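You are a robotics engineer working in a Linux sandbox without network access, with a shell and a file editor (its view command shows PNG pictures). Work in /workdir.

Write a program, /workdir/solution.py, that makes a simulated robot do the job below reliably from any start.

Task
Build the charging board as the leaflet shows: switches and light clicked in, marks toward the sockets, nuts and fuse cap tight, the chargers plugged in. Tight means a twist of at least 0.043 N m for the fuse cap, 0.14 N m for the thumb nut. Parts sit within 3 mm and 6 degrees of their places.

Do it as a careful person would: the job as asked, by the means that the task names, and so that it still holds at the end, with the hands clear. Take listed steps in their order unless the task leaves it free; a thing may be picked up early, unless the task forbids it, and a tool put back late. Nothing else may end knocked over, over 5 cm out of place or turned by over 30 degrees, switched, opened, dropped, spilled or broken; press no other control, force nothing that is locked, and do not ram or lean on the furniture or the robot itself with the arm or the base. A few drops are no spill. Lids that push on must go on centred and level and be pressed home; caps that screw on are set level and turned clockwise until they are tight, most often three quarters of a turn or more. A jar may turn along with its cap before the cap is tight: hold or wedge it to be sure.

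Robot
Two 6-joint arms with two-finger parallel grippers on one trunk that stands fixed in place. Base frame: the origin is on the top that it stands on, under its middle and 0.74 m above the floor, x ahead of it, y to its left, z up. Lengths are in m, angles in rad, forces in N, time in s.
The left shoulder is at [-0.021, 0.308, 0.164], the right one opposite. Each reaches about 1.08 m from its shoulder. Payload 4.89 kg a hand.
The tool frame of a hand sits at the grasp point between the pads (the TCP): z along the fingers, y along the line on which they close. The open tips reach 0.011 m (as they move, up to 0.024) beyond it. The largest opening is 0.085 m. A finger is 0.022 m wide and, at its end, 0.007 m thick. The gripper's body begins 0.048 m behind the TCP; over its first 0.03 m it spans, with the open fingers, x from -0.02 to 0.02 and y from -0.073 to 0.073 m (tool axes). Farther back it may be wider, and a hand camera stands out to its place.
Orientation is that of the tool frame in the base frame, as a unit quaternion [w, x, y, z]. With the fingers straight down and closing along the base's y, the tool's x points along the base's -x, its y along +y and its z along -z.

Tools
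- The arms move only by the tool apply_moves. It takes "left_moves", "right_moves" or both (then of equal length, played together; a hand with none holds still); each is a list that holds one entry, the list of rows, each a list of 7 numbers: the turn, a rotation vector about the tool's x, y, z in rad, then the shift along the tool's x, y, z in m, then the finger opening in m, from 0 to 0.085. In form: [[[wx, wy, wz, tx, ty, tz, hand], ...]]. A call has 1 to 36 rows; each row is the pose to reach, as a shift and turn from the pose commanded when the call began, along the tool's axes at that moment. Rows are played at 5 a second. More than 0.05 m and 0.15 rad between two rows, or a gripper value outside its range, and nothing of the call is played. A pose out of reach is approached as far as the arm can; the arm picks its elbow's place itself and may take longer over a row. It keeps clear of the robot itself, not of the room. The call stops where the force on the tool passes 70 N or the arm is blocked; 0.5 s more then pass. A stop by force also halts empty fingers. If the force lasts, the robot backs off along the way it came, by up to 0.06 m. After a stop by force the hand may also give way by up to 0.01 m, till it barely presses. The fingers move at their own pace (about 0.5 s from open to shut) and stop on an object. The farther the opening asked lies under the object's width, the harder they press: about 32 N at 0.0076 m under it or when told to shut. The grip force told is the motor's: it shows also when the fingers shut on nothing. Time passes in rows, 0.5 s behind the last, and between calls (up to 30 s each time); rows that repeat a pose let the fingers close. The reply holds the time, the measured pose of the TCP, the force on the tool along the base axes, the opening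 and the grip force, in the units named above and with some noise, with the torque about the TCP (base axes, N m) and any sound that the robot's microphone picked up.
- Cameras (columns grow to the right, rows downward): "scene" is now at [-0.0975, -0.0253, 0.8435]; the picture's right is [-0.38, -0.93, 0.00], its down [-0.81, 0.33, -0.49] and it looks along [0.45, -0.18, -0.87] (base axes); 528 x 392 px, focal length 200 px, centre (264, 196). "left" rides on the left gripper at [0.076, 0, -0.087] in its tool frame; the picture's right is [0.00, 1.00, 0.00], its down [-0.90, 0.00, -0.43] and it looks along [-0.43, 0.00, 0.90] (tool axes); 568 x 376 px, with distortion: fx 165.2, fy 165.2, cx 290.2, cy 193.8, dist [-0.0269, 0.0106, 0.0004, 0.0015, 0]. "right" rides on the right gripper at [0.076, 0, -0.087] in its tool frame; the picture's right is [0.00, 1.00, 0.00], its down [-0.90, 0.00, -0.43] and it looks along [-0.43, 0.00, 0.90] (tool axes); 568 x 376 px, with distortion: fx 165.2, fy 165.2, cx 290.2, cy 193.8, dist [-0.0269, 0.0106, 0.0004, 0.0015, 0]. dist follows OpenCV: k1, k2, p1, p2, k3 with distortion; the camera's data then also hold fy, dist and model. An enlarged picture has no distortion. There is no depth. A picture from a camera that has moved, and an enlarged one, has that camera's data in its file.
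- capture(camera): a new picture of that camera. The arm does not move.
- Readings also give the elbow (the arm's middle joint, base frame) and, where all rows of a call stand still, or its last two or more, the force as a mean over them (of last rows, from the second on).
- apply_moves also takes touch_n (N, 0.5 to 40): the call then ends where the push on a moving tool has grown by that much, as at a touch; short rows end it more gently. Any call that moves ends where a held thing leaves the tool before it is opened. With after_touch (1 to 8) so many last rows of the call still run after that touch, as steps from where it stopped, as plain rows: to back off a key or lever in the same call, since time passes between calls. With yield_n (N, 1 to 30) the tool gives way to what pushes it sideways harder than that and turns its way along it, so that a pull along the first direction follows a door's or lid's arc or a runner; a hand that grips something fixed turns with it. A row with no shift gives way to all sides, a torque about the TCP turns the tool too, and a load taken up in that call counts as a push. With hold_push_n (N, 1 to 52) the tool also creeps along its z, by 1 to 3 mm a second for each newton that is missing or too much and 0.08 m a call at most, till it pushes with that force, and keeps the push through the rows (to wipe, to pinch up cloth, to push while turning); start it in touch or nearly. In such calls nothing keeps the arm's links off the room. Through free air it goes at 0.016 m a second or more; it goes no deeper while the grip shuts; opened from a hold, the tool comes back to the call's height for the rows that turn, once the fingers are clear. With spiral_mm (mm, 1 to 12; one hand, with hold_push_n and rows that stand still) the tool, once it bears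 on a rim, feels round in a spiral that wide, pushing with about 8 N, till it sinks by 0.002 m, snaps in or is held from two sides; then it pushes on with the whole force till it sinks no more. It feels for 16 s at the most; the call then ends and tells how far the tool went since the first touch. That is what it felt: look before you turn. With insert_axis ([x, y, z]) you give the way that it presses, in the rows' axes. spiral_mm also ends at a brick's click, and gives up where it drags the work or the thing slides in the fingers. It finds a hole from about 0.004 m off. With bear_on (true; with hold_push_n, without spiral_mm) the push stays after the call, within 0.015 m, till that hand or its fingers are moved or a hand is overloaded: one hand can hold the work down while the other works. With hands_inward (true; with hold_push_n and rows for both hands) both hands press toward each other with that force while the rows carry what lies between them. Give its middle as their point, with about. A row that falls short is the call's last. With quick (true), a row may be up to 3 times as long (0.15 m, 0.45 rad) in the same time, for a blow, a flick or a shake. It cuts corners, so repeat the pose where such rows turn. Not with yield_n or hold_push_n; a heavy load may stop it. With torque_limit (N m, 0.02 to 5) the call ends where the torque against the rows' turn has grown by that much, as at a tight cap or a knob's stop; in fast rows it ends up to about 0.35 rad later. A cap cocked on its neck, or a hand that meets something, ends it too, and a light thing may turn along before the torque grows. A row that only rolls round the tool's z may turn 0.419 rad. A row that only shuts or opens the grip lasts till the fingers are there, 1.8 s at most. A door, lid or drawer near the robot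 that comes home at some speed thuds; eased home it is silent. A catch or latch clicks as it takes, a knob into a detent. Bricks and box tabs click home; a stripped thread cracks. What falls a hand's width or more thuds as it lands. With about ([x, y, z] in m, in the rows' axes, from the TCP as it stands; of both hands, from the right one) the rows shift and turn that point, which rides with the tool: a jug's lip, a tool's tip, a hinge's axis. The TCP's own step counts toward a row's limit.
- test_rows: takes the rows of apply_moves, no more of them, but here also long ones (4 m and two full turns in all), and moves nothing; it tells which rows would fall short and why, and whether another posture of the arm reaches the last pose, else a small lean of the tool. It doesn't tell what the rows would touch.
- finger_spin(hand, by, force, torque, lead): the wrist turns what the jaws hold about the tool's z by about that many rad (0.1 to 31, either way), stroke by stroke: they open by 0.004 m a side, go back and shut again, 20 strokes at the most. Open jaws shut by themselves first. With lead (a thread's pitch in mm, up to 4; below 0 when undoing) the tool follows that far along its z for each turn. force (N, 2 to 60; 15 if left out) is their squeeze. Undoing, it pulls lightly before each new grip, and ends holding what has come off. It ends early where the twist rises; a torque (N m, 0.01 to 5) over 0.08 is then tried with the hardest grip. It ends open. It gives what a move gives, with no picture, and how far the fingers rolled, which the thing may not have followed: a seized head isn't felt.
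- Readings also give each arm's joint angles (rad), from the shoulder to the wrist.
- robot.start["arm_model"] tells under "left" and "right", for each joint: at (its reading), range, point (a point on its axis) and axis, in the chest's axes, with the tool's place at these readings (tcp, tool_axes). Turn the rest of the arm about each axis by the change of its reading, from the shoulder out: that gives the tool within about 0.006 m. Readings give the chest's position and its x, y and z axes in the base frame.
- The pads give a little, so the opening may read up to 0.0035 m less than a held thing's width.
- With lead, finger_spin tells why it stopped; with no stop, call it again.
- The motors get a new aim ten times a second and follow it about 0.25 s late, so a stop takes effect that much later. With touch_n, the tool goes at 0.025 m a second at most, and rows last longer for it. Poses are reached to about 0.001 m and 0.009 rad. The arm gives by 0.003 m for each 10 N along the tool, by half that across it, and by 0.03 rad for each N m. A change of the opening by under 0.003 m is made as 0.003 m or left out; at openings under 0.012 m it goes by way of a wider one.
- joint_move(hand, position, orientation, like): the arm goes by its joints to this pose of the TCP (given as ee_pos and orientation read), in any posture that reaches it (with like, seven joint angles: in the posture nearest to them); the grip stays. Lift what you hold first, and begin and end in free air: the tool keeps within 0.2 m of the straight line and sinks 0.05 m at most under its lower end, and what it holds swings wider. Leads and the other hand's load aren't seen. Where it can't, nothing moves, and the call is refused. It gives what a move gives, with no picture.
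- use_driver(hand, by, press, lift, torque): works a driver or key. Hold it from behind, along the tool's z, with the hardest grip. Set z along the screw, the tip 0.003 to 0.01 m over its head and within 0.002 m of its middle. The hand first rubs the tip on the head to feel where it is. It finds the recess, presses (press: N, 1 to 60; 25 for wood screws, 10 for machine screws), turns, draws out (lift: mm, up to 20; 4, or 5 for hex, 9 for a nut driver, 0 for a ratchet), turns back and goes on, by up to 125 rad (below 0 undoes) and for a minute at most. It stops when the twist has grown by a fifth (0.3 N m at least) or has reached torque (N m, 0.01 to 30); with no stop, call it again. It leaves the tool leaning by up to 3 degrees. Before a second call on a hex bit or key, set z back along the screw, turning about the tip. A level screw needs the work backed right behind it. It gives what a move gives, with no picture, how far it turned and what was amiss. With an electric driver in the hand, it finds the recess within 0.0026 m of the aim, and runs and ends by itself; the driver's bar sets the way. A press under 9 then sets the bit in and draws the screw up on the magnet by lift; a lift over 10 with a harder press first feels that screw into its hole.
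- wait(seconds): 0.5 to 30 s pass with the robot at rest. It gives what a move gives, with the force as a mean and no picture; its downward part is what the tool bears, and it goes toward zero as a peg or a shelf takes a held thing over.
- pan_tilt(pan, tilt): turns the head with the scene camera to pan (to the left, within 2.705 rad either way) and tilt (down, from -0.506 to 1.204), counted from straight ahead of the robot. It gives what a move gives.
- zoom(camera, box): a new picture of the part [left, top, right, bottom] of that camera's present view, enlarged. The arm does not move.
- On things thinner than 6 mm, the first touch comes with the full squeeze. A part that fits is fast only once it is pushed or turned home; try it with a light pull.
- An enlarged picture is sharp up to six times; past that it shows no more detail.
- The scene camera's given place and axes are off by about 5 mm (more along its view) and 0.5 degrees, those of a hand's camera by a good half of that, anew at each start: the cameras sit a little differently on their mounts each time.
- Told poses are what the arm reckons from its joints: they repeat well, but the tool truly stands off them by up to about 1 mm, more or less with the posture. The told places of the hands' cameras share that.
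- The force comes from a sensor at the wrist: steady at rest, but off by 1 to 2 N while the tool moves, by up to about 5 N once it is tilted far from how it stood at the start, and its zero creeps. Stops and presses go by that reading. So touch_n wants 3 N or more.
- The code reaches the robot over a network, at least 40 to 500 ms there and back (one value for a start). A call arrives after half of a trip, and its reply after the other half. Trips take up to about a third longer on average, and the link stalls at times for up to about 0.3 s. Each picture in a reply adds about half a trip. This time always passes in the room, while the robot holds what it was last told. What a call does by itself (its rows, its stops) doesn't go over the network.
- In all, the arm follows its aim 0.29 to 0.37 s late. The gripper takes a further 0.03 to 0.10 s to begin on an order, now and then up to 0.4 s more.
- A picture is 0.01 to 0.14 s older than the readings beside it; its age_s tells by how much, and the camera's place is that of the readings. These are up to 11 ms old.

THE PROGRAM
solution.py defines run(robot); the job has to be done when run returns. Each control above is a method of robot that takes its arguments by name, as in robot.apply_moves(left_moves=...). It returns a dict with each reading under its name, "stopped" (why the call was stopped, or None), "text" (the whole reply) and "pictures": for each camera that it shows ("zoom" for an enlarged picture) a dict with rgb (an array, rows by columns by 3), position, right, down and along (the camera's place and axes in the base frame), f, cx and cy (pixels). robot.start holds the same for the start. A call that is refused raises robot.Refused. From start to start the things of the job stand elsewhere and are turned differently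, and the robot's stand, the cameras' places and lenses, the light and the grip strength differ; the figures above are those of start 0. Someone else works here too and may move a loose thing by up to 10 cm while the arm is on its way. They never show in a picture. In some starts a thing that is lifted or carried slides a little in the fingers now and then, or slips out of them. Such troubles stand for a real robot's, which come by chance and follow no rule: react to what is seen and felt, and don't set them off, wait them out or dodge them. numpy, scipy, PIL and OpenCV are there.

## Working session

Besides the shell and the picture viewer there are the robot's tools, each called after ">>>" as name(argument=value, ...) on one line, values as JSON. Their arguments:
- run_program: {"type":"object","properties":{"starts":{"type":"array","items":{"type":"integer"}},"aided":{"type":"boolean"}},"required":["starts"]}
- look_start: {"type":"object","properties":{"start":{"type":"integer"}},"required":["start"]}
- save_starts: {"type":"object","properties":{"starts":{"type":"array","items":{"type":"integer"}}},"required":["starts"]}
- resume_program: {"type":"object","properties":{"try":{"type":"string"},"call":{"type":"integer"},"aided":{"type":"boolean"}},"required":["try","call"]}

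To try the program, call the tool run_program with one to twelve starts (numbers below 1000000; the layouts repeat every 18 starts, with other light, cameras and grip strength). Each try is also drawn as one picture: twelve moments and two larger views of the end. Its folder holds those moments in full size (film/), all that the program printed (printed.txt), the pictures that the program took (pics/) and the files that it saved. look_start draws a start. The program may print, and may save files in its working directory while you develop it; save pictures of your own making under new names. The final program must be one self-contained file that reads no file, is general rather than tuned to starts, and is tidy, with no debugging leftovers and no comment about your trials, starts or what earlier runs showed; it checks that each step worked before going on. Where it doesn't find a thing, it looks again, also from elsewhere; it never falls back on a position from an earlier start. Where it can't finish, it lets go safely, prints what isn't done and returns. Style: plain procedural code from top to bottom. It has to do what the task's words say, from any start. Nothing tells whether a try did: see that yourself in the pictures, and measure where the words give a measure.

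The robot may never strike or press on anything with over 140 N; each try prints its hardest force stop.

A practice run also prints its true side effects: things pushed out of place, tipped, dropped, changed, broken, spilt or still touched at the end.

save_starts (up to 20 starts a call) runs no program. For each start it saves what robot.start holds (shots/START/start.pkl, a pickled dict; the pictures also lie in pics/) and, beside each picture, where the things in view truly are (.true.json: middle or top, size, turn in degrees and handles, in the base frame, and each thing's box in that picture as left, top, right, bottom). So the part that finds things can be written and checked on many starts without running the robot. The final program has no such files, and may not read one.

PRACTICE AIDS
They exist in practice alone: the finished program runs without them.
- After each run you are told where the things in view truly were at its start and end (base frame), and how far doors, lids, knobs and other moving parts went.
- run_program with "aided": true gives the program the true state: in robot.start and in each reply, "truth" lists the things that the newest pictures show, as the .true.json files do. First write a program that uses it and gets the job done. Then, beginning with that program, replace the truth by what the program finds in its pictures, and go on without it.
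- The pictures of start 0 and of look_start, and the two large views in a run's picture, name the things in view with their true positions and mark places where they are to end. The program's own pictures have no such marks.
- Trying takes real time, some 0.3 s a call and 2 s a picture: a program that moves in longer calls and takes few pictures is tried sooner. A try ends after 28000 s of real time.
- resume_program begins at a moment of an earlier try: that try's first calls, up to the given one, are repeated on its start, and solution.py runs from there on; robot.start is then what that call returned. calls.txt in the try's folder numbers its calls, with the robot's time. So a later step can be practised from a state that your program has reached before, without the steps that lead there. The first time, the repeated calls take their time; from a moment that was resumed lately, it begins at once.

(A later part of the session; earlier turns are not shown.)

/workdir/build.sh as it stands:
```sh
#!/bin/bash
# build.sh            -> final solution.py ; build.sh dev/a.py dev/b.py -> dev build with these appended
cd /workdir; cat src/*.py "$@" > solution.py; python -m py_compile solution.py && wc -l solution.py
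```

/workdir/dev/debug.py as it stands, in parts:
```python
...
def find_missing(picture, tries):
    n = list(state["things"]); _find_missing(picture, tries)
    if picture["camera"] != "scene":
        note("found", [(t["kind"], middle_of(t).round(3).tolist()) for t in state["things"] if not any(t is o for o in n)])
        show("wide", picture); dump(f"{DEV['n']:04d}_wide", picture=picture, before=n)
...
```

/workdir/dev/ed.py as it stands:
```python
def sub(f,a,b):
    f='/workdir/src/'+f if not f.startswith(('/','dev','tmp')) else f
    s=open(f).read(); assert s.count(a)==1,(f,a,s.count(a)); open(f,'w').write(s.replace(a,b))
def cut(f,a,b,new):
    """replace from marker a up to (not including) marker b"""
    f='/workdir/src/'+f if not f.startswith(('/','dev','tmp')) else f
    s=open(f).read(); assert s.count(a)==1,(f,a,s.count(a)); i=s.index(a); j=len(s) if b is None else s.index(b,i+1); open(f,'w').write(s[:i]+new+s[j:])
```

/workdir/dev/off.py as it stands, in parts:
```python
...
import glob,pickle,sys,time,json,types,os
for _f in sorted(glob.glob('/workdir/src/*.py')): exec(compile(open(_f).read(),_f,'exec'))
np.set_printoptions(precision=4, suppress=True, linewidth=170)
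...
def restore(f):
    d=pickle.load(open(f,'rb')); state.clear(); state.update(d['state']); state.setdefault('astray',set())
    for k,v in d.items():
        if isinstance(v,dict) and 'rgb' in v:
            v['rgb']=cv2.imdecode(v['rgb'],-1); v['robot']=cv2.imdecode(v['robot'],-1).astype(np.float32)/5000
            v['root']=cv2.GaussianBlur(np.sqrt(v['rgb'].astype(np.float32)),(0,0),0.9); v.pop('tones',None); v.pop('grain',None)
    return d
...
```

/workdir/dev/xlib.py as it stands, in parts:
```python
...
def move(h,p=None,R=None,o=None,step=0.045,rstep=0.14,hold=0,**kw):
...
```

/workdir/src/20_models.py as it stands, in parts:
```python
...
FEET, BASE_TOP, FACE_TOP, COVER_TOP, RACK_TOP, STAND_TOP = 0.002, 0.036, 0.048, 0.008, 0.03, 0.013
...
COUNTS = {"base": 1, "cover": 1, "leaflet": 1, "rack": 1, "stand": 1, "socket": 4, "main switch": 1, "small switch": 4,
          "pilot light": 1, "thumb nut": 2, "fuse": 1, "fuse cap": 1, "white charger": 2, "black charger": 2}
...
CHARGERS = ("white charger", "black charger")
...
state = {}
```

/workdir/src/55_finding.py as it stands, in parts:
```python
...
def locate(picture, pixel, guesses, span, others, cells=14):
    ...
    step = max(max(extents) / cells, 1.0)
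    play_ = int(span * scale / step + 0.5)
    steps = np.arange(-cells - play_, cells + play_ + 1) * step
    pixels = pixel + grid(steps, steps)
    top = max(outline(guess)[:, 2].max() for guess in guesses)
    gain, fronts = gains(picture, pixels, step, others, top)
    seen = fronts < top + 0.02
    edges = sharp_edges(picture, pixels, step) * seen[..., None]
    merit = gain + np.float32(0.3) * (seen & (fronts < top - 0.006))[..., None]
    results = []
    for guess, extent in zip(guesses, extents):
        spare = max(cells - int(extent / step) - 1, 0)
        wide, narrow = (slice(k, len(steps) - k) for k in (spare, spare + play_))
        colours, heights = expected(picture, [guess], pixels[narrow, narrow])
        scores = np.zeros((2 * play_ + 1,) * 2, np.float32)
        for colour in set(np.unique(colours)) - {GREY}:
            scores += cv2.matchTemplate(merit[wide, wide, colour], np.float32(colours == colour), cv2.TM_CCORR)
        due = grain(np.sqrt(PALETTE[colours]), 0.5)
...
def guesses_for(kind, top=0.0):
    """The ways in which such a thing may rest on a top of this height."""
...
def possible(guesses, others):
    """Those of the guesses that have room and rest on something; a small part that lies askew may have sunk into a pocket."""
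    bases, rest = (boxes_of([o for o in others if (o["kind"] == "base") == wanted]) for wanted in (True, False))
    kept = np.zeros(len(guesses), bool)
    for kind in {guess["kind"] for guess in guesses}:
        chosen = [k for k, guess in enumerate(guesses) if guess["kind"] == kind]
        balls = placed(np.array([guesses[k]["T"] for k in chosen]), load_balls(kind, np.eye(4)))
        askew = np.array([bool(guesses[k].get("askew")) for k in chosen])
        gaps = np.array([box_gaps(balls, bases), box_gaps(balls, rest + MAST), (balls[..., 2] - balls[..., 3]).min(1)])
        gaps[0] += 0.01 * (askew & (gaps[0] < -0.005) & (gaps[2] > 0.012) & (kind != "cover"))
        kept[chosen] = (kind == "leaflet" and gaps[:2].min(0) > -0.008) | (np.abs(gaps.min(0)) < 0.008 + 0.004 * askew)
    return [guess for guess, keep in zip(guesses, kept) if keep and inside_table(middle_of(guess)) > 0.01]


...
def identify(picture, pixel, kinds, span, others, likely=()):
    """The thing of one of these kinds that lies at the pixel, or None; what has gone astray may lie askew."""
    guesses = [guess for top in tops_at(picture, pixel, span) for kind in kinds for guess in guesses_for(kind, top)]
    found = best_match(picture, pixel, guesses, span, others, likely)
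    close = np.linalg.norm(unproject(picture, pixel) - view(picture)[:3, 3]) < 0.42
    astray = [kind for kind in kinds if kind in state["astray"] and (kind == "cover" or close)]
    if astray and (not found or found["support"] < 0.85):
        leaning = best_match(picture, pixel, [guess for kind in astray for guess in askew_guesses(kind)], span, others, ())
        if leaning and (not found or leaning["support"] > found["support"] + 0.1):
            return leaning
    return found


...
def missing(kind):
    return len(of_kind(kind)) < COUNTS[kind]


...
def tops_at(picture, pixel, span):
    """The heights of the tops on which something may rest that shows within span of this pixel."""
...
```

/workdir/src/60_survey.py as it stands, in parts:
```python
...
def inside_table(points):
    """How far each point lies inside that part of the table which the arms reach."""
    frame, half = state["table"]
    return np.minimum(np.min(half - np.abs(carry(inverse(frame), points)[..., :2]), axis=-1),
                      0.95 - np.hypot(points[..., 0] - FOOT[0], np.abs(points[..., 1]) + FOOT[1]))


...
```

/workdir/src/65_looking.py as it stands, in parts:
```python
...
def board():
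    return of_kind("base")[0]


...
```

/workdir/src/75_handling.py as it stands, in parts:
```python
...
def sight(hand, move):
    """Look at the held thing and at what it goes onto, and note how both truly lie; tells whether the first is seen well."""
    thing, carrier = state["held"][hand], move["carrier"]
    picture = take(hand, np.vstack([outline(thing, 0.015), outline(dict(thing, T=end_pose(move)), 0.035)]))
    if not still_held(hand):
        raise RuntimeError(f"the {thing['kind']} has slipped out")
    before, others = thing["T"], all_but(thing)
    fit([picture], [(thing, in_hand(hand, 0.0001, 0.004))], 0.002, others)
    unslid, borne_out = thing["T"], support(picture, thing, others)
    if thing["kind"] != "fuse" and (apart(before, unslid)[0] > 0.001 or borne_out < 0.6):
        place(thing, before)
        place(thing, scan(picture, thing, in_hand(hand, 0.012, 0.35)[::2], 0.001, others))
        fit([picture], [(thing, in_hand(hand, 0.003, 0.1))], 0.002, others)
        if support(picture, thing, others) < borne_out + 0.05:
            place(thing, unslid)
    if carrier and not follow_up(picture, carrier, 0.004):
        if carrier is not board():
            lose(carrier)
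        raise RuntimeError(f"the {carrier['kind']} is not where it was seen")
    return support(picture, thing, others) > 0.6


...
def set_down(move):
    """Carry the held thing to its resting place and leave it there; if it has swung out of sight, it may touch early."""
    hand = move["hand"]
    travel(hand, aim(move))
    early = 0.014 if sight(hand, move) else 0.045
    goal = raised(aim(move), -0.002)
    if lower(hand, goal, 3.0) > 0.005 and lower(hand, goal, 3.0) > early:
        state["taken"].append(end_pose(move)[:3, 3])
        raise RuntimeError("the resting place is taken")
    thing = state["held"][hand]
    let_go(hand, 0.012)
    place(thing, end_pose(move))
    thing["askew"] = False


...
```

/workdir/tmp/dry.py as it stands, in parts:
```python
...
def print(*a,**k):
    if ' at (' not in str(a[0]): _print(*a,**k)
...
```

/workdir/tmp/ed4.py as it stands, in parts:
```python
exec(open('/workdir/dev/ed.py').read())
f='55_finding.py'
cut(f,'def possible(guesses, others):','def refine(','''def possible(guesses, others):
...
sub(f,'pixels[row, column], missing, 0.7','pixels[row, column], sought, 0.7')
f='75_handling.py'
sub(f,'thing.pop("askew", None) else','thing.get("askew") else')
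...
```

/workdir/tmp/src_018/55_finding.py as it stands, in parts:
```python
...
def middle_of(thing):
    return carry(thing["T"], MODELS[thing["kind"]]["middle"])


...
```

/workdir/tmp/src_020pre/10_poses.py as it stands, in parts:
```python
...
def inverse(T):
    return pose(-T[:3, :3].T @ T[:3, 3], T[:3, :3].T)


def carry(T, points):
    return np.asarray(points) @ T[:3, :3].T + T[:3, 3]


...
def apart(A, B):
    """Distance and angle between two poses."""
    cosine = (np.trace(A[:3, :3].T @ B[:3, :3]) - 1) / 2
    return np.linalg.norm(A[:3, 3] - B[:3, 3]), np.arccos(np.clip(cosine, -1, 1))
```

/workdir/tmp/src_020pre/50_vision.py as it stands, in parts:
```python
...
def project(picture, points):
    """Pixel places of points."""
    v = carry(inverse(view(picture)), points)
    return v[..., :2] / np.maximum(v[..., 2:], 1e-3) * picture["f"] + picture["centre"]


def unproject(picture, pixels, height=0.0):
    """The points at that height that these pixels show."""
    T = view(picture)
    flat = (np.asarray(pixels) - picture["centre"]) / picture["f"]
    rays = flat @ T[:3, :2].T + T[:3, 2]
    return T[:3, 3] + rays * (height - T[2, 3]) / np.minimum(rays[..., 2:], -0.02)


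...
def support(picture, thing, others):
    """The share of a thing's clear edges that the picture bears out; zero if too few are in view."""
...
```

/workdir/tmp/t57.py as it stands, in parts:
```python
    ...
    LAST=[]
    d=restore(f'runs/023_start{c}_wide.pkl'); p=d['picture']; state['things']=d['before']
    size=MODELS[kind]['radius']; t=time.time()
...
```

```bash
cd /workdir; python -c "
import cv2,numpy as np,glob
fs=['runs/023_start47/0389_inspect.jpg','runs/023_start47/0393_took.jpg','runs/023_start47/0396_sight.jpg','runs/023_start47/0410_took.jpg']
ims=[cv2.resize(cv2.imread(f),(852,564)) for f in fs]
cv2.imwrite('tmp/a.png',np.vstack([np.hstack(ims[:2]),np.hstack(ims[2:])]))"; cat /tmp/bash_jobs.1000/217bca4cfc10/stdout | tail -60
```

```text
exec(open('/workdir/dev/off.py').read())
cv2.setNumThreads(1)
_id=identify
def identify(picture,pixel,guesses,span,others):
    r=_id(picture,pixel,guesses,span,others)
    if r is None: rej.append(pixel)
    return r
for f in sys.argv[1:]:
    d=restore(f); p=d["picture"]; rej=[]; state["things"]=[]; state["gone"]=[]; p["robot"]=robot_depth(p); n=int(f.split('_start')[1].split('/')[0])%18
    if not isinstance(state['table'],tuple):
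        raw=dict(rgb=cv2.resize(p['rgb'],None,fx=1/3,fy=1/3,interpolation=cv2.INTER_AREA),f=p['f']/3,cx=(p['centre'][0]+.5)/3,cy=(p['centre'][1]+.5)/3,position=p['told'][:3,3],right=p['told'][:3,0],down=p['told'][:3,1],along=p['told'][:3,2]); find_table(prepare('scene',raw))
    t=time.time(); update_from(p)
    print(n,'%.1f'%(time.time()-t),'rej',len(rej),'missing',{k:COUNTS[k]-len(of_kind(k)) for k in COUNTS if len(of_kind(k))<COUNTS[k]},flush=True)
    pickle.dump(dict(state),open(f'/workdir/tmp/st/{n}.pkl','wb'))
    tr=true_things(n)+(d.get('truth') or [])
    for t in state['things']:
        if t['kind']=='fuse': continue
        c=[x for x in tr if NAMES.get(x['name'],x['name']) in t['kind'] and (t['kind'] not in CHARGERS or np.linalg.norm(x['centre']-middle_of(t))<0.05) and x['name']!='fuse']
        x=min(c,key=lambda x:np.linalg.norm(x['centre']-middle_of(t))) if c else None
        R=t['T'][:3,:3]; yaw=np.degrees(np.arctan2(R[1,0],R[0,0]) if abs(R[2,2])>.9 else np.arctan2(-R[1,2],-R[0,2]))
        odd=(t['support']<0.7 and t['kind'] not in LARGE) or t['fill']<1.2 or (x is not None and (np.linalg.norm(middle_of(t)-x['centre'])>0.025 or abs(np.degrees(np.arccos(R[2,2]))-x['tilt'])>5 or (x['tilt']==0 and t['kind'] not in ROUND and abs((yaw-x['yaw']+180)%360-180)>5))) or (x is None and t['kind'] in CHARGERS and R[2,0]<.9) or (t['kind']=='small switch' and R[2,0]<.9)
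        if odd or len(sys.argv)<3: print('  %-14s'%t['kind'],middle_of(t),'up',R[2].round().astype(int),'score %.1f fill %.2f seen %.2f sup %.2f'%(t['score']*1e4,t['fill'],t['seen'],t['support']), '' if x is None else 'err %s dyaw %.0f tilt %s'%(((middle_of(t)-x['centre'])*1e3).round(),(yaw-x['yaw']+180)%360-180,x['tilt']))
    im=draw(p)
    for q in rej: cv2.circle(im,(int(q[0]),int(q[1])),6,(255,0,0),2)
    sv(f'/workdir/tmp/st/{n}.jpg',im)
```

View /workdir/tmp/a.png

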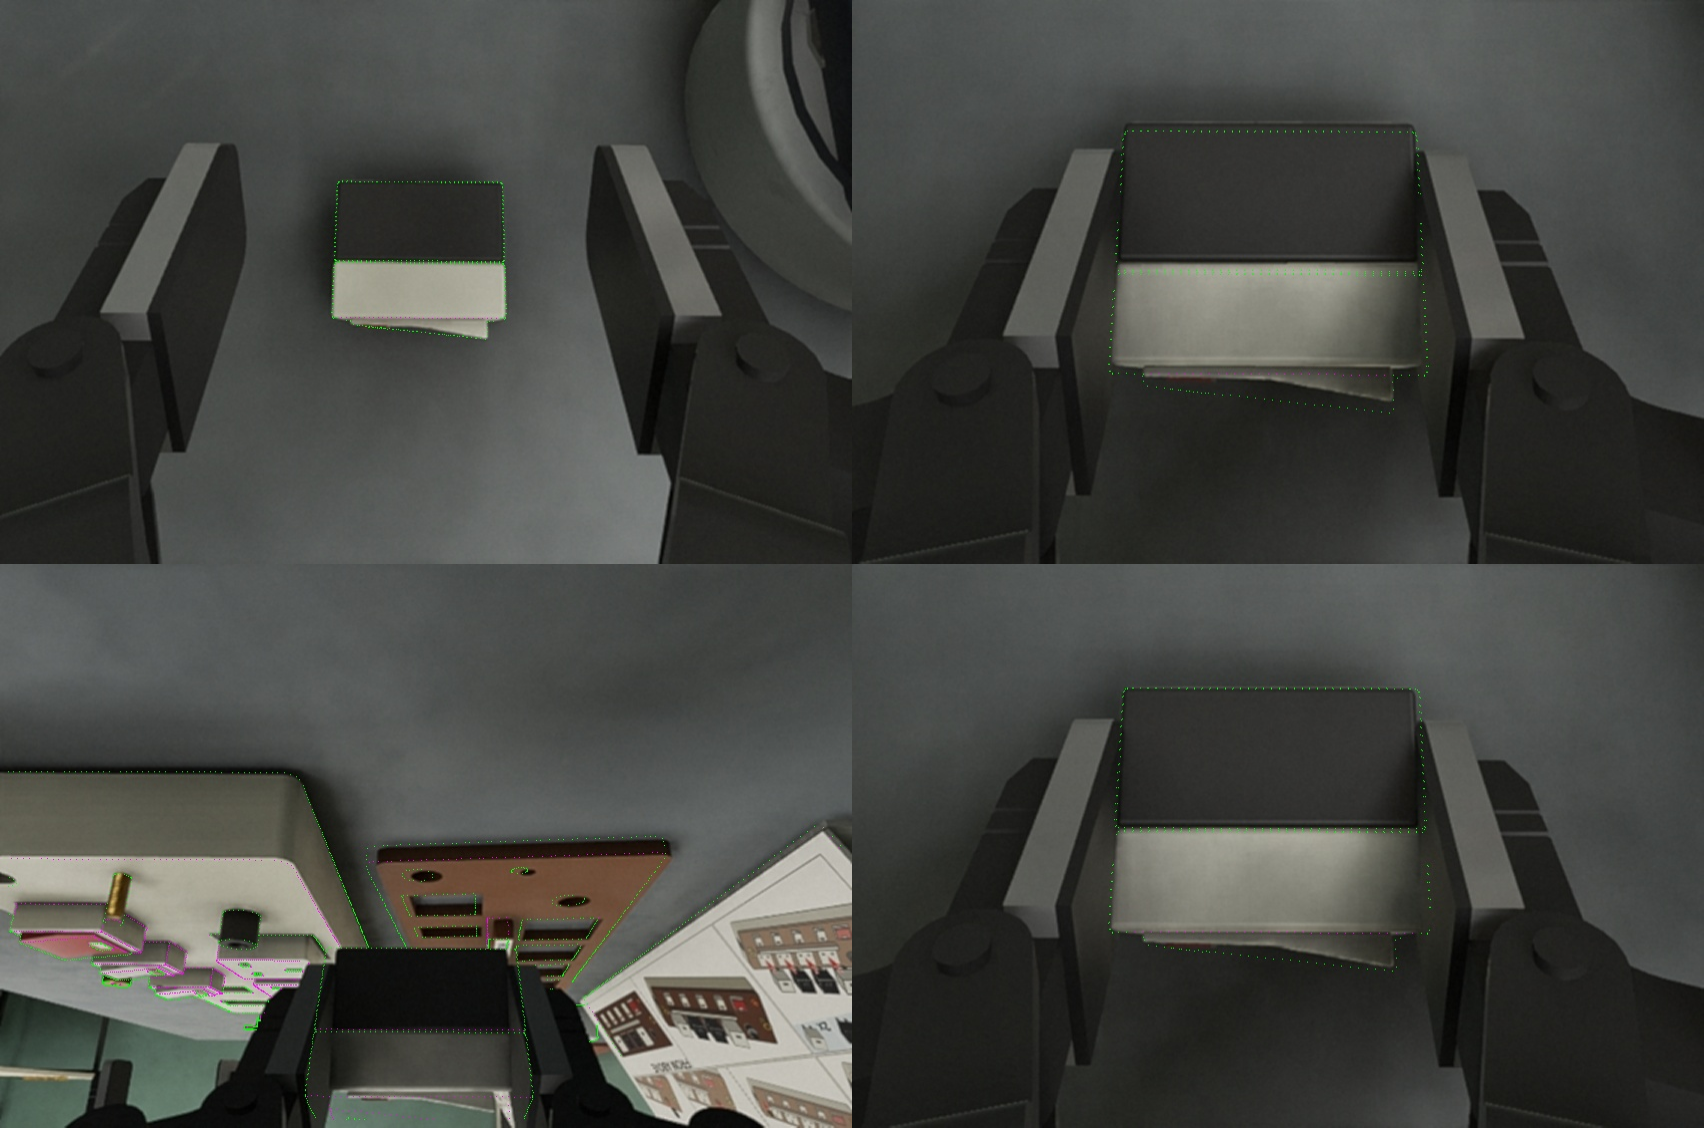

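```bash
cd /workdir; cat > tmp/ed5.py <<'E'
exec(open('/workdir/dev/ed.py').read())
f='75_handling.py'
sub(f,'''tells whether the first is seen well."""''','''tells whether the first sits as it should."""''')
sub(f,'''    return support(picture, thing, others) > 0.6
''','''    return support(picture, thing, others) > 0.6 and apart(thing["grip"], move["grip"])[1] < 0.17
''')
sub(f,'if it has swung out of sight, it may touch early','if it has swung in the fingers, it may touch early')
E
python tmp/ed5.py; sleep 45; tail -n +24 /tmp/bash_jobs.1000/217bca4cfc10/stdout; sed -i 's/,.tops.,tops_at(p,np.array(px,float))//' tmp/t57.py;  export OMP_NUM_THREADS=1 OPENBLAS_NUM_THREADS=1; python tmp/t57.py 0.065 | grep -v "  out"
```

```text
    for q in rej: cv2.circle(im,(int(q[0]),int(q[1])),6,(255,0,0),2)
    sv(f'/workdir/tmp/st/{n}.jpg',im)
0 37.9 rej 7 missing {}
11 33.4 rej 4 missing {}
5 34.2 rej 8 missing {}
  black charger  [ 0.5493 -0.6958  0.0359] up [0 0 1] score 9.5 fill 1.28 seen 0.97 sup 0.78 
7 34.8 rej 5 missing {}
  black charger  [ 0.5945 -0.5938  0.0359] up [0 0 1] score 9.6 fill 1.14 seen 0.96 sup 0.86 
  pilot light    [ 0.6707 -0.5783  0.0369] up [1 0 0] score 0.1 fill 1.32 seen 1.00 sup 0.63 err [153. -19.  30.] dyaw -163 tilt 90
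8 34.4 rej 3 missing {}
9 43.3 rej 14 missing {'socket': 1, 'main switch': 1}
  white charger  [0.1045 0.1304 0.0359] up [0 0 1] score 15.7 fill 1.59 seen 1.00 sup 1.00 
1 34.9 rej 4 missing {}
  black charger  [ 0.5706 -0.6339  0.0359] up [0 0 1] score 19.2 fill 1.85 seen 1.00 sup 0.90 
2 34.0 rej 4 missing {}
3 29.5 rej 3 missing {}
4 36.0 rej 4 missing {}
6 32.9 rej 3 missing {}
  small switch   [ 0.1965 -0.4506  0.011 ] up [1 0 0] score 2.7 fill 2.24 seen 0.97 sup 0.69 err [-13.   7.  -0.] dyaw -25 tilt 90
10 30.7 rej 3 missing {}
12 30.0 rej 6 missing {}
13 31.9 rej 3 missing {}
14 35.8 rej 4 missing {}
  pilot light    [0.2141 0.5095 0.0069] up [1 0 0] score 0.1 fill 2.02 seen 0.88 sup 0.65 err [-436.  242.   -0.] dyaw 98 tilt 90
  white charger  [0.0739 0.1594 0.0359] up [0 0 1] score 13.8 fill 1.56 seen 1.00 sup 0.97 
15 28.8 rej 2 missing {}
16 33.2 rej 7 missing {}
  stand          [0.1554 0.2181 0.0065] up [0 0 1] score 14.6 fill 3.69 seen 1.00 sup 0.66 
17 33.1 rej 3 missing {}

real	10m15.245s
user	9m45.398s
sys	0m28.089s
47/0479 small switch
  -> small switch [ 0.376 -0.331  0.065] up [0. 0. 1.] yaw -12 score 4.36e-05 fill 0.132 seen 1 support 0.962 0.7s
    [([0.376, -0.331, 0.065], 0, [0.048, 0.082])]
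48/0044 socket
  -> socket [ 0.183 -0.13   0.051] up [0. 0. 1.] yaw -37 score 0.00029 fill 0.214 seen 1 support 0.908 0.6s
    [([0.183, -0.131, 0.051], 0, [0.036, 0.066])]
48/0528 small switch
  -> small switch [ 0.3   -0.304  0.053] up [0. 0. 1.] yaw -30 score 3.78e-05 fill 0.0244 seen 1 support 0.995 0.6s
    [([0.3, -0.303, 0.053], 0, [0.036, 0.07])]
49/0351 small switch
  -> small switch [ 0.329 -0.362  0.047] up [1. 0. 0.] yaw -59 score 9.88e-05 fill 0.227 seen 1 support 0.937 0.5s
    [([0.328, -0.363, 0.047], 90, [0.036, 0.058])]
49/0798 white charger
  -> white charger [ 0.569 -0.237  0.028] up [-0.  0. -1.] yaw -108 score 0.000469 fill 2.98 seen 1 support 0.663 11.4s
    []
53/0355 pilot light
  -> pilot light [0.432 0.36  0.053] up [0. 0. 1.] yaw -12 score 1.23e-05 fill 0.799 seen 0.902 support 0.857 0.4s
    [([0.427, 0.361, 0.066], 0, [0.048, 0.083])]
```

```bash
cd /workdir; export OMP_NUM_THREADS=1 OPENBLAS_NUM_THREADS=1; cat tmp/ovs.txt | tr ' ' '\n' | head -20; sed 's#/workdir/src/#/workdir/tmp/src_bak2/#' dev/off.py > tmp/off_old.py; sed 's#dev/off.py#tmp/off_old.py#; s#tmp/st/#tmp/old_#g' tmp/t3.py > tmp/t3old.py; f7=$(cat tmp/ovs.txt | tr ' ' '\n' | sed -n 4p); f14=$(cat tmp/ovs.txt | tr ' ' '\n' | sed -n 15p); f6=$(cat tmp/ovs.txt | tr ' ' '\n' | sed -n 11p); (python tmp/t3old.py $f7 $f6 > tmp/o1.txt &  python tmp/t3old.py $f14 $f7 > tmp/o2.txt; wait); cat tmp/o1.txt tmp/o2.txt
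```

```text
runs/018_start0/0012_survey.pkl
runs/010_start11/overview.pkl
runs/010_start5/overview.pkl
runs/010_start7/overview.pkl
runs/010_start8/overview.pkl
runs/010_start9/overview.pkl
runs/017_start19/overview.pkl
runs/017_start20/overview.pkl
runs/017_start21/overview.pkl
runs/017_start22/overview.pkl
runs/017_start24/overview.pkl
runs/017_start28/overview.pkl
runs/017_start30/overview.pkl
runs/017_start31/overview.pkl
runs/017_start32/overview.pkl
runs/017_start33/overview.pkl
runs/017_start34/overview.pkl
runs/017_start35/overview.pkl
7 36.3 rej 8 missing {}
  black charger  [ 0.5945 -0.5938  0.0359] up [0 0 1] score 9.6 fill 1.14 seen 0.96 sup 0.86 
6 32.6 rej 3 missing {}
  small switch   [ 0.1965 -0.4506  0.011 ] up [1 0 0] score 2.7 fill 2.24 seen 0.97 sup 0.69 err [-13.   7.  -0.] dyaw -25 tilt 90
14 37.0 rej 4 missing {}
  pilot light    [0.2141 0.5095 0.0069] up [1 0 0] score 0.1 fill 2.02 seen 0.88 sup 0.65 err [-436.  242.   -0.] dyaw 98 tilt 90
  white charger  [0.0739 0.1594 0.0359] up [0 0 1] score 13.8 fill 1.56 seen 1.00 sup 0.97 
7 36.4 rej 8 missing {}
  black charger  [ 0.5945 -0.5938  0.0359] up [0 0 1] score 9.6 fill 1.14 seen 0.96 sup 0.86 
```

```bash
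cd /workdir; export OMP_NUM_THREADS=1 OPENBLAS_NUM_THREADS=1; cat > tmp/ed6.py <<'E'
exec(open('/workdir/dev/ed.py').read())
f='55_finding.py'
sub(f,'''    merit = gain + np.float32(0.3) * (seen & (fronts < top - 0.006))[..., None]
''','''    merit = gain + np.float32(0.3) * ((picture["camera"] != "scene") & (fronts > 0.02) & (fronts < top - 0.006))[..., None]
''')
sub(f,'''what has gone astray may lie askew."""
    guesses = [guess for top in tops_at(picture, pixel, span) for kind in kinds for guess in guesses_for(kind, top)]
''','''what has gone astray may lie on others, or askew."""
    guesses = [guess for top, kind in product(tops_at(picture, pixel, span), kinds) for guess in guesses_for(kind, top)
               if not top or kind in state["astray"] or (top == RACK_TOP and kind in CHARGERS)]
''')
E
python tmp/ed6.py; sed -i "s/state\['things'\]=d\['before'\]$/state['things']=d['before']; state['astray'].add(kind)/" tmp/t57.py; f7=runs/010_start7/overview.pkl; (python tmp/t3.py $f7 runs/010_start5/overview.pkl > tmp/o1.txt &  python tmp/t57.py 0.065 | grep -v "  out" > tmp/o2.txt; wait); cat tmp/o1.txt tmp/o2.txt; ls runs/023_start*/*_wide.pkl | tr '\n' ' '
```

```text
7 36.0 rej 8 missing {}
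  black charger  [ 0.5945 -0.5938  0.0359] up [0 0 1] score 9.6 fill 1.14 seen 0.96 sup 0.86 
5 32.4 rej 8 missing {}
  black charger  [ 0.5493 -0.6958  0.0359] up [0 0 1] score 9.5 fill 1.28 seen 0.97 sup 0.78 
47/0479 small switch
  -> small switch [ 0.376 -0.331  0.065] up [0. 0. 1.] yaw -12 score 4.36e-05 fill 0.132 seen 1 support 0.962 0.7s
    [([0.376, -0.331, 0.065], 0, [0.048, 0.082])]
48/0044 socket
  -> socket [ 0.183 -0.13   0.051] up [0. 0. 1.] yaw -37 score 0.00029 fill 0.214 seen 1 support 0.908 0.6s
    [([0.183, -0.131, 0.051], 0, [0.036, 0.066])]
48/0528 small switch
  -> small switch [ 0.3   -0.304  0.053] up [0. 0. 1.] yaw -30 score 3.78e-05 fill 0.0244 seen 1 support 0.995 0.5s
    [([0.3, -0.303, 0.053], 0, [0.036, 0.07])]
49/0351 small switch
  -> small switch [ 0.329 -0.362  0.047] up [1. 0. 0.] yaw -59 score 9.88e-05 fill 0.227 seen 1 support 0.937 0.5s
    [([0.328, -0.363, 0.047], 90, [0.036, 0.058])]
49/0798 white charger
  -> white charger [ 0.569 -0.237  0.028] up [-0.  0. -1.] yaw -108 score 0.000469 fill 2.98 seen 1 support 0.663 11.6s
    []
53/0355 pilot light
  -> pilot light [0.432 0.36  0.053] up [0. 0. 1.] yaw -12 score 1.23e-05 fill 0.799 seen 0.902 support 0.857 0.4s
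    [([0.427, 0.361, 0.066], 0, [0.048, 0.083])]
runs/023_start47/0172_wide.pkl runs/023_start47/0237_wide.pkl runs/023_start47/0241_wide.pkl runs/023_start47/0301_wide.pkl runs/023_start47/0479_wide.pkl runs/023_start47/0506_wide.pkl runs/023_start47/0509_wide.pkl runs/023_start47/0512_wide.pkl runs/023_start47/0516_wide.pkl runs/023_start47/0533_wide.pkl runs/023_start47/0561_wide.pkl runs/023_start47/0564_wide.pkl runs/023_start47/0567_wide.pkl runs/023_start47/0571_wide.pkl runs/023_start47/0578_wide.pkl runs/023_start47/0582_wide.pkl runs/023_start48/0044_wide.pkl runs/023_start48/0226_wide.pkl runs/023_start48/0299_wide.pkl runs/023_start48/0382_wide.pkl runs/023_start48/0528_wide.pkl runs/023_start48/0532_wide.pkl runs/023_start48/0551_wide.pkl runs/023_start48/0586_wide.pkl runs/023_start48/0596_wide.pkl runs/023_start48/0599_wide.pkl runs/023_start48/0603_wide.pkl runs/023_start48/0650_wide.pkl runs/023_start49/0087_wide.pkl runs/023_start49/0146_wide.pkl runs/023_start49/0176_wide.pkl runs/023_start49/0274_wide.pkl runs/023_start49/0351_wide.pkl runs/023_start49/0565_wide.pkl runs/023_start49/0600_wide.pkl runs/023_start49/0719_wide.pkl runs/023_start49/0798_wide.pkl runs/023_start53/0174_wide.pkl runs/023_start53/0265_wide.pkl runs/023_start53/0355_wide.pkl runs/023_start53/0382_wide.pkl runs/023_start53/0388_wide.pkl runs/023_start53/0403_wide.pkl runs/023_start53/0407_wide.pkl runs/023_start53/0414_wide.pkl runs/023_start53/0417_wide.pkl runs/023_start53/0445_wide.pkl runs/023_start53/0449_wide.pkl runs/023_start53/0467_wide.pkl runs/023_start53/0550_wide.pkl 
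```

```bash
cd /workdir; export OMP_NUM_THREADS=1 OPENBLAS_NUM_THREADS=1; cat > tmp/ed7.py <<'E'
exec(open('/workdir/dev/ed.py').read())
f='55_finding.py'
sub(f,'''    return [guess for guess, keep in zip(guesses, kept) if keep and inside_table(middle_of(guess)) > 0.01]
''','''    taken = np.reshape([middle_of(o) for o in others], (-1, 3))
    return [guess for guess, keep in zip(guesses, kept)
            if keep and inside_table(middle_of(guess)) > 0.01 and np.all(np.linalg.norm(taken - middle_of(guess), axis=1) > 0.009)]
''')
E
python tmp/ed7.py; cat > tmp/t59.py <<'E'
# ghosts: comb the board in pictures where nothing is missing there
exec(open('/workdir/dev/off.py').read())
cv2.setNumThreads(1)
def desc(x): return f"{x['kind']} {carry(inverse(board()['T']),middle_of(x)).round(3)} up {x['T'][2,:3].round(2)} "+' '.join(f'{k} {x[k]:.3g}' for k in ('score','fill','seen','support') if k in x)+' '+str(x.get('askew'))
for f in sys.argv[1:]:
    d=restore(f); p=d['picture']
    if 'before' in d: state['things']=d['before']
    kinds=sorted({t['kind'] for t in state['things'] if t.get('on',{}).get('kind')=='base'}-{'cover','fuse'})
    state['astray']=set(kinds)
    c=unproject(p,np.array([284,170.]),0.04)
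    for k in kinds:
        t=time.time(); r=identify(p,project(p,c),[k],0.065,state['things'])
        print(f[5:],k,'%.0fs'%(time.time()-t),r and desc(r),flush=True)
E
(python tmp/t59.py runs/023_start47/0479_wide.pkl runs/023_start53/0550_wide.pkl $(ls runs/021_start38/*_done.pkl | sed -n '4p;9p') > tmp/o1.txt & python tmp/t59.py runs/023_start48/0528_wide.pkl $(ls runs/021_start38/*_done.pkl | sed -n '13p;18p') > tmp/o2.txt; wait); cat tmp/o1.txt tmp/o2.txt
```

```text
023_start47/0479_wide.pkl main switch 7s None
023_start47/0479_wide.pkl small switch 1s small switch [0.099 0.017 0.065] up [0. 0. 1.] score 4.36e-05 fill 0.132 seen 1 support 0.957 None
023_start47/0479_wide.pkl socket 9s None
023_start53/0550_wide.pkl main switch 10s main switch [0.05  0.112 0.017] up [1. 0. 0.] score 0.000293 fill 2.41 seen 1 support 0.682 None
023_start53/0550_wide.pkl small switch 9s None
023_start53/0550_wide.pkl socket 10s socket [0.041 0.113 0.026] up [0.66 0.74 0.1 ] score 0.000345 fill 2.24 seen 1 support 0.765 True
021_start38/0136_done.pkl socket 10s None
021_start38/0386_done.pkl main switch 3s None
021_start38/0386_done.pkl small switch 9s None
021_start38/0386_done.pkl socket 9s None
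023_start48/0528_wide.pkl main switch 3s None
023_start48/0528_wide.pkl small switch 1s small switch [ 0.139 -0.031  0.053] up [0. 0. 1.] score 3.78e-05 fill 0.0244 seen 1 support 0.995 None
023_start48/0528_wide.pkl socket 3s None
021_start38/0463_done.pkl main switch 3s None
021_start38/0463_done.pkl pilot light 1s None
021_start38/0463_done.pkl small switch 3s None
021_start38/0463_done.pkl socket 2s None
021_start38/0568_done.pkl fuse cap 1s None
021_start38/0568_done.pkl main switch 3s None
021_start38/0568_done.pkl pilot light 1s None
021_start38/0568_done.pkl small switch 3s None
021_start38/0568_done.pkl socket 3s None
021_start38/0568_done.pkl thumb nut 2s None
```

```bash
cd /workdir; export OMP_NUM_THREADS=1 OPENBLAS_NUM_THREADS=1; cat > tmp/t60.py <<'E'
exec(open('/workdir/dev/off.py').read())
cv2.setNumThreads(1)
for f in sys.argv[1:]:
    d=restore(f); p=d['picture']; old=[(t['kind'],middle_of(t).round(3).tolist()) for t in state['things'] if not any(t is o for o in d['before'])]
    state['things']=list(d['before']); t=time.time(); find_missing(p,6); new=[t_ for t_ in state['things'] if not any(t_ is o for o in d['before'])]
    print(f[5:-9],'%.0fs'%(time.time()-t),'missing',[k for k in COUNTS if missing(k)],'OLD',old)
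    for x in new:
        c=[t for t in d['truth'] or [] if t['name'].split()[-1] in x['kind'] or t['name'].split()[0] in x['kind']]
        e=min([np.linalg.norm(t['centre']-middle_of(x)) for t in c]+[9])
        print('     NEW',x['kind'],middle_of(x).round(3),x['T'][2,:3].round(2),round(x.get('support',0),2),round(x.get('fill',0),2),x.get('askew'),'err %.0f'%(e*1e3),flush=True)
E
cp -r src tmp/src_024; sed 's#/workdir/src/#/workdir/tmp/src_024/#' dev/off.py > tmp/off_024.py; sed -i 's#dev/off.py#tmp/off_024.py#' tmp/t60.py; nohup python tmp/t60.py runs/023_start*/*_wide.pkl > tmp/o60.txt 2>&1 &
cd /workdir; ./build.sh dev/debug.py; python tmp/dry.py 4 2>&1 | tail -5
```

```text
2328 solution.py
layout 4
  done {'plan': 24, 'travel': 3, 'picks': 32, 'left': 8, 'right': 24} rows s 566.2
```

>>> run_program(starts=[54,58,62,63])

```text
start 54: the program ran to its end; ended at 1582 s after 692 calls; force stops 0; side effects: none; picture: runs/024_start54/film.png
truly, at the start (base frame, m): charging board base middle [0.365, -0.344, 0.026], turned -45.0 degrees; socket module middle [0.052, -0.138, 0.015], turned -174.0 degrees; socket module middle [0.158, -0.352, 0.015], turned -29.0 degrees; socket module middle [0.2, -0.199, 0.015], turned -44.0 degrees; socket module middle [0.401, 0.077, 0.015], turned -58.0 degrees; board cover middle [0.488, -0.205, 0.011], turned -47.0 degrees; fuse middle [0.523, -0.504, 0.017], turned -39.0 degrees; small switch middle [0.262, -0.4, 0.011], turned 94.0 degrees; small switch middle [0.212, -0.02, 0.011], turned 30.0 degrees; small switch middle [0.305, -0.024, 0.011], turned 60.0 degrees; small switch middle [0.246, -0.116, 0.011], turned 49.0 degrees; main switch middle [0.102, -0.226, 0.017], turned 100.0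 degrees; pilot light middle [0.693, -0.33, 0.007], turned -102.0 degrees; thumb nut middle [0.503, -0.559, 0.009], turned 123.0 degrees; thumb nut middle [0.381, -0.501, 0.009], turned 57.0 degrees; fuse cap middle [0.647, -0.394, 0.01], turned 29.0 degrees
truly, at the end (base frame, m): charging board base middle [0.363, -0.345, 0.026], turned -45.0 degrees; socket module middle [0.429, -0.362, 0.033], turned -45.0 degrees; socket module middle [0.387, -0.32, 0.033], turned -45.0 degrees; socket module middle [0.472, -0.405, 0.033], turned -45.0 degrees; board cover middle [0.363, -0.344, 0.047], turned -44.0 degrees; fuse middle [0.303, -0.24, 0.045], turned -16.0 degrees; small switch middle [0.294, -0.328, 0.035], turned -44.0 degrees; small switch middle [0.422, -0.454, 0.035], turned -44.0 degrees; small switch middle [0.379, -0.412, 0.035], turned -45.0 degrees; small switch middle [0.337, -0.37, 0.035], turned -45.0 degrees; main switch middle [0.257, -0.292, 0.035], turned -44.0 degrees; pilot light middle [0.219, -0.266, 0.035], turned -178.0 degrees; thumb nut middle [0.473, -0.458, 0.052], turned -85.0 degrees; thumb nut middle [0.252, -0.229, 0.052], turned 143.0 degrees; fuse cap middle [0.304, -0.24, 0.055], turned 48.0 degrees; phone charger middle [0.472, -0.405, 0.054], turned -45.0 degrees
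socket at (-60, 33) mm
  trouble: the socket is not where it was seen
socket at (0, 33) mm
socket at (60, 33) mm
socket at (120, 33) mm
main switch at (-112, -37) mm
small switch at (-60, -37) mm
small switch at (0, -37) mm
small switch at (60, -37) mm
small switch at (120, -37) mm
pilot light at (-157, -45) mm
cover at (0, 0) mm
thumb nut at (-159, 4) mm
thumb nut at (159, -4) mm
  trouble: the right arm did not arrive: stopped in row 6 (right hand): the held thing left the tool; the commanded pose is now the measured one
  trouble: the right arm did not arrive: stopped in row 5 (right hand): the held thing left the tool; the commanded pose is now the measured one
  trouble: the right arm did not arrive: stopped in row 7 (right hand): the held thing left the tool; the commanded pose is now the measured one
fuse at (-115, 33) mm
fuse cap at (-115, 33) mm
white charger at (-60, 33) mm
black charger at (0, 33) mm
black charger at (60, 33) mm
white charger at (120, 33) mm
the board is built

start 58: the program ran to its end; ended at 1382 s after 596 calls; force stops 0; side effects: none; picture: runs/024_start58/film.png
truly, at the start (base frame, m): charging board base middle [0.364, -0.346, 0.026], turned -47.0 degrees; socket module middle [0.118, -0.118, 0.015], turned 117.0 degrees; socket module middle [-0.006, -0.287, 0.015], turned -67.0 degrees; socket module middle [0.23, -0.109, 0.015], turned -41.0 degrees; socket module middle [0.164, -0.181, 0.015], turned -136.0 degrees; board cover middle [0.509, -0.201, 0.011], turned -44.0 degrees; fuse middle [0.539, -0.515, 0.017], turned -43.0 degrees; small switch middle [0.357, -0.05, 0.011], turned 54.0 degrees; small switch middle [0.16, -0.031, 0.011], turned -2.0 degrees; small switch middle [0.101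, -0.252, 0.011], turned -75.0 degrees; small switch middle [0.068, -0.061, 0.011], turned 142.0 degrees; main switch middle [0.302, 0.058, 0.017], turned 98.0 degrees; pilot light middle [0.682, -0.405, 0.007], turned -104.0 degrees; thumb nut middle [0.489, -0.56, 0.009], turned 64.0 degrees; thumb nut middle [0.537, -0.711, 0.009], turned 55.0 degrees; fuse cap middle [0.272, -0.479, 0.01], turned -135.0 degrees
truly, at the end (base frame, m): charging board base middle [0.362, -0.347, 0.026], turned -46.0 degrees; socket module middle [0.427, -0.367, 0.033], turned -46.0 degrees; socket module middle [0.469, -0.41, 0.033], turned -46.0 degrees; socket module middle [0.386, -0.323, 0.033], turned -46.0 degrees; board cover middle [0.361, -0.346, 0.047], turned -46.0 degrees; fuse middle [0.305, -0.24, 0.045], turned -18.0 degrees; small switch middle [0.335, -0.372, 0.035], turned -46.0 degrees; small switch middle [0.376, -0.415, 0.035], turned -46.0 degrees; small switch middle [0.293, -0.329, 0.035], turned -46.0 degrees; small switch middle [0.418, -0.458, 0.035], turned -46.0 degrees; main switch middle [0.257, -0.291, 0.035], turned -46.0 degrees; pilot light middle [0.22, -0.264, 0.035], turned -140.0 degrees; thumb nut middle [0.254, -0.229, 0.052], turned 76.0 degrees; thumb nut middle [0.469, -0.464, 0.052], turned 52.0 degrees; fuse cap middle [0.305, -0.24, 0.055], turned -130.0 degrees; phone charger middle [0.344, -0.28, 0.054], turned -46.0 degrees
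socket at (-60, 33) mm
socket at (0, 33) mm
socket at (60, 33) mm
socket at (120, 33) mm
main switch at (-112, -37) mm
small switch at (-60, -37) mm
small switch at (0, -37) mm
small switch at (60, -37) mm
small switch at (120, -37) mm
pilot light at (-157, -45) mm
cover at (0, 0) mm
thumb nut at (-159, 4) mm
thumb nut at (159, -4) mm
fuse at (-115, 33) mm
fuse cap at (-115, 33) mm
white charger at (-60, 33) mm
black charger at (0, 33) mm
black charger at (60, 33) mm
white charger at (120, 33) mm
the board is built

start 62: the program ran to its end; ended at 1549 s after 621 calls; force stops 0; side effects: none; picture: runs/024_start62/film.png
truly, at the start (base frame, m): charging board base middle [0.311, -0.278, 0.026], turned -47.0 degrees; socket module middle [0.115, 0.034, 0.015], turned 56.0 degrees; socket module middle [-0.085, -0.238, 0.015], turned 91.0 degrees; socket module middle [0.108, -0.151, 0.015], turned 3.0 degrees; socket module middle [0.274, 0.102, 0.015], turned 32.0 degrees; board cover middle [0.425, -0.151, 0.011], turned -42.0 degrees; small switch middle [0.131, -0.069, 0.011], turned -83.0 degrees; small switch middle [0.203, -0.017, 0.011], turned 25.0 degrees; small switch middle [0.007, 0.118, 0.011], turned -14.0 degrees; small switch middle [0.098, -0.267, 0.011], turned -105.0 degrees; main switch middle [0.03, -0.107, 0.017], turned -20.0 degrees; thumb nut middle [0.37, -0.561, 0.009], turned 114.0 degrees; thumb nut middle [0.39, -0.634, 0.009], turned 120.0 degrees; fuse cap middle [0.709, -0.433, 0.01], turned 110.0 degrees; phone charger middle [0.677, -0.31, 0.021], turned -151.0 degrees; phone charger middle [0.564, -0.348, 0.021], turned 51.0 degrees
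truly, at the end (base frame, m): charging board base middle [0.309, -0.279, 0.026], turned -47.0 degrees; socket module middle [0.333, -0.256, 0.033], turned -47.0 degrees; socket module middle [0.416, -0.343, 0.033], turned -47.0 degrees; socket module middle [0.292, -0.212, 0.033], turned -47.0 degrees; socket module middle [0.375, -0.299, 0.033], turned -47.0 degrees; board cover middle [0.309, -0.278, 0.047], turned -47.0 degrees; small switch middle [0.282, -0.304, 0.035], turned -47.0 degrees; small switch middle [0.323, -0.347, 0.035], turned -47.0 degrees; small switch middle [0.364, -0.391, 0.035], turned -47.0 degrees; small switch middle [0.241, -0.26, 0.035], turned -47.0 degrees; main switch middle [0.205, -0.222, 0.035], turned -46.0 degrees; thumb nut middle [0.203, -0.16, 0.052], turned -151.0 degrees; thumb nut middle [0.415, -0.397, 0.052], turned 116.0 degrees; fuse cap middle [0.254, -0.172, 0.055], turned 159.0 degrees; phone charger middle [0.416, -0.343, 0.054], turned -47.0 degrees; phone charger middle [0.333, -0.256, 0.054], turned -47.0 degrees
socket at (-60, 33) mm
socket at (0, 33) mm
socket at (60, 33) mm
socket at (120, 33) mm
main switch at (-112, -37) mm
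small switch at (-60, -37) mm
small switch at (0, -37) mm
small switch at (60, -37) mm
small switch at (120, -37) mm
pilot light at (-157, -45) mm
cover at (0, 0) mm
thumb nut at (-159, 4) mm
thumb nut at (159, -4) mm
fuse at (-115, 33) mm
fuse cap at (-115, 33) mm
white charger at (-60, 33) mm
  trouble: the resting place is taken
black charger at (0, 33) mm
  trouble: no hand gets at the black charger
black charger at (60, 33) mm
white charger at (120, 33) mm
the board is built

start 63: the program ran to its end; ended at 1364 s after 596 calls; force stops 0; side effects: none; picture: runs/024_start63/film.png
truly, at the start (base frame, m): charging board base middle [0.375, 0.338, 0.026], turned -134.0 degrees; socket module middle [0.281, 0.476, 0.015], turned -29.0 degrees; socket module middle [0.376, 0.649, 0.015], turned 118.0 degrees; socket module middle [0.687, 0.466, 0.015], turned 115.0 degrees; socket module middle [0.669, 0.58, 0.015], turned -114.0 degrees; board cover middle [0.518, 0.224, 0.011], turned -133.0 degrees; small switch middle [0.389, 0.528, 0.011], turned 102.0 degrees; small switch middle [0.466, 0.571, 0.011], turned -55.0 degrees; small switch middle [0.781, 0.393, 0.011], turned 105.0 degrees; small switch middle [0.574, 0.449, 0.011], turned -46.0 degrees; main switch middle [0.28, 0.571, 0.017], turned 45.0 degrees; pilot light middle [0.174, 0.195, 0.007], turned -20.0 degrees; thumb nut middle [0.027, 0.109, 0.009], turned 125.0 degrees; thumb nut middle [0.238, 0.396, 0.009], turned -167.0 degrees; fuse cap middle [0.171, 0.3, 0.01], turned -126.0 degrees; phone charger middle [0.204, -0.104, 0.021], turned -24.0 degrees
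truly, at the end (base frame, m): charging board base middle [0.374, 0.338, 0.026], turned -135.0 degrees; socket module middle [0.441, 0.359, 0.033], turned -135.0 degrees; socket module middle [0.399, 0.316, 0.033], turned -135.0 degrees; socket module middle [0.315, 0.231, 0.033], turned -135.0 degrees; board cover middle [0.375, 0.339, 0.047], turned -135.0 degrees; small switch middle [0.391, 0.408, 0.035], turned -134.0 degrees; small switch middle [0.306, 0.322, 0.035], turned -134.0 degrees; small switch middle [0.264, 0.28, 0.035], turned -135.0 degrees; small switch middle [0.348, 0.365, 0.035], turned -134.0 degrees; main switch middle [0.427, 0.445, 0.035], turned -135.0 degrees; thumb nut middle [0.26, 0.229, 0.052], turned 146.0 degrees; thumb nut middle [0.489, 0.45, 0.052], turned 171.0 degrees; fuse cap middle [0.479, 0.398, 0.055], turned -109.0 degrees; phone charger middle [0.315, 0.231, 0.054], turned -135.0 degrees; phone charger middle [0.399, 0.316, 0.054], turned -135.0 degrees; phone charger middle [0.357, 0.273, 0.054], turned -135.0 degrees
socket at (-60, 33) mm
socket at (0, 33) mm
socket at (60, 33) mm
socket at (120, 33) mm
main switch at (-112, -37) mm
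small switch at (-60, -37) mm
small switch at (0, -37) mm
small switch at (60, -37) mm
small switch at (120, -37) mm
pilot light at (-157, -45) mm
cover at (0, 0) mm
thumb nut at (-159, 4) mm
thumb nut at (159, -4) mm
fuse at (-115, 33) mm
fuse cap at (-115, 33) mm
white charger at (-60, 33) mm
black charger at (0, 33) mm
black charger at (60, 33) mm
white charger at (120, 33) mm
the board is built
```

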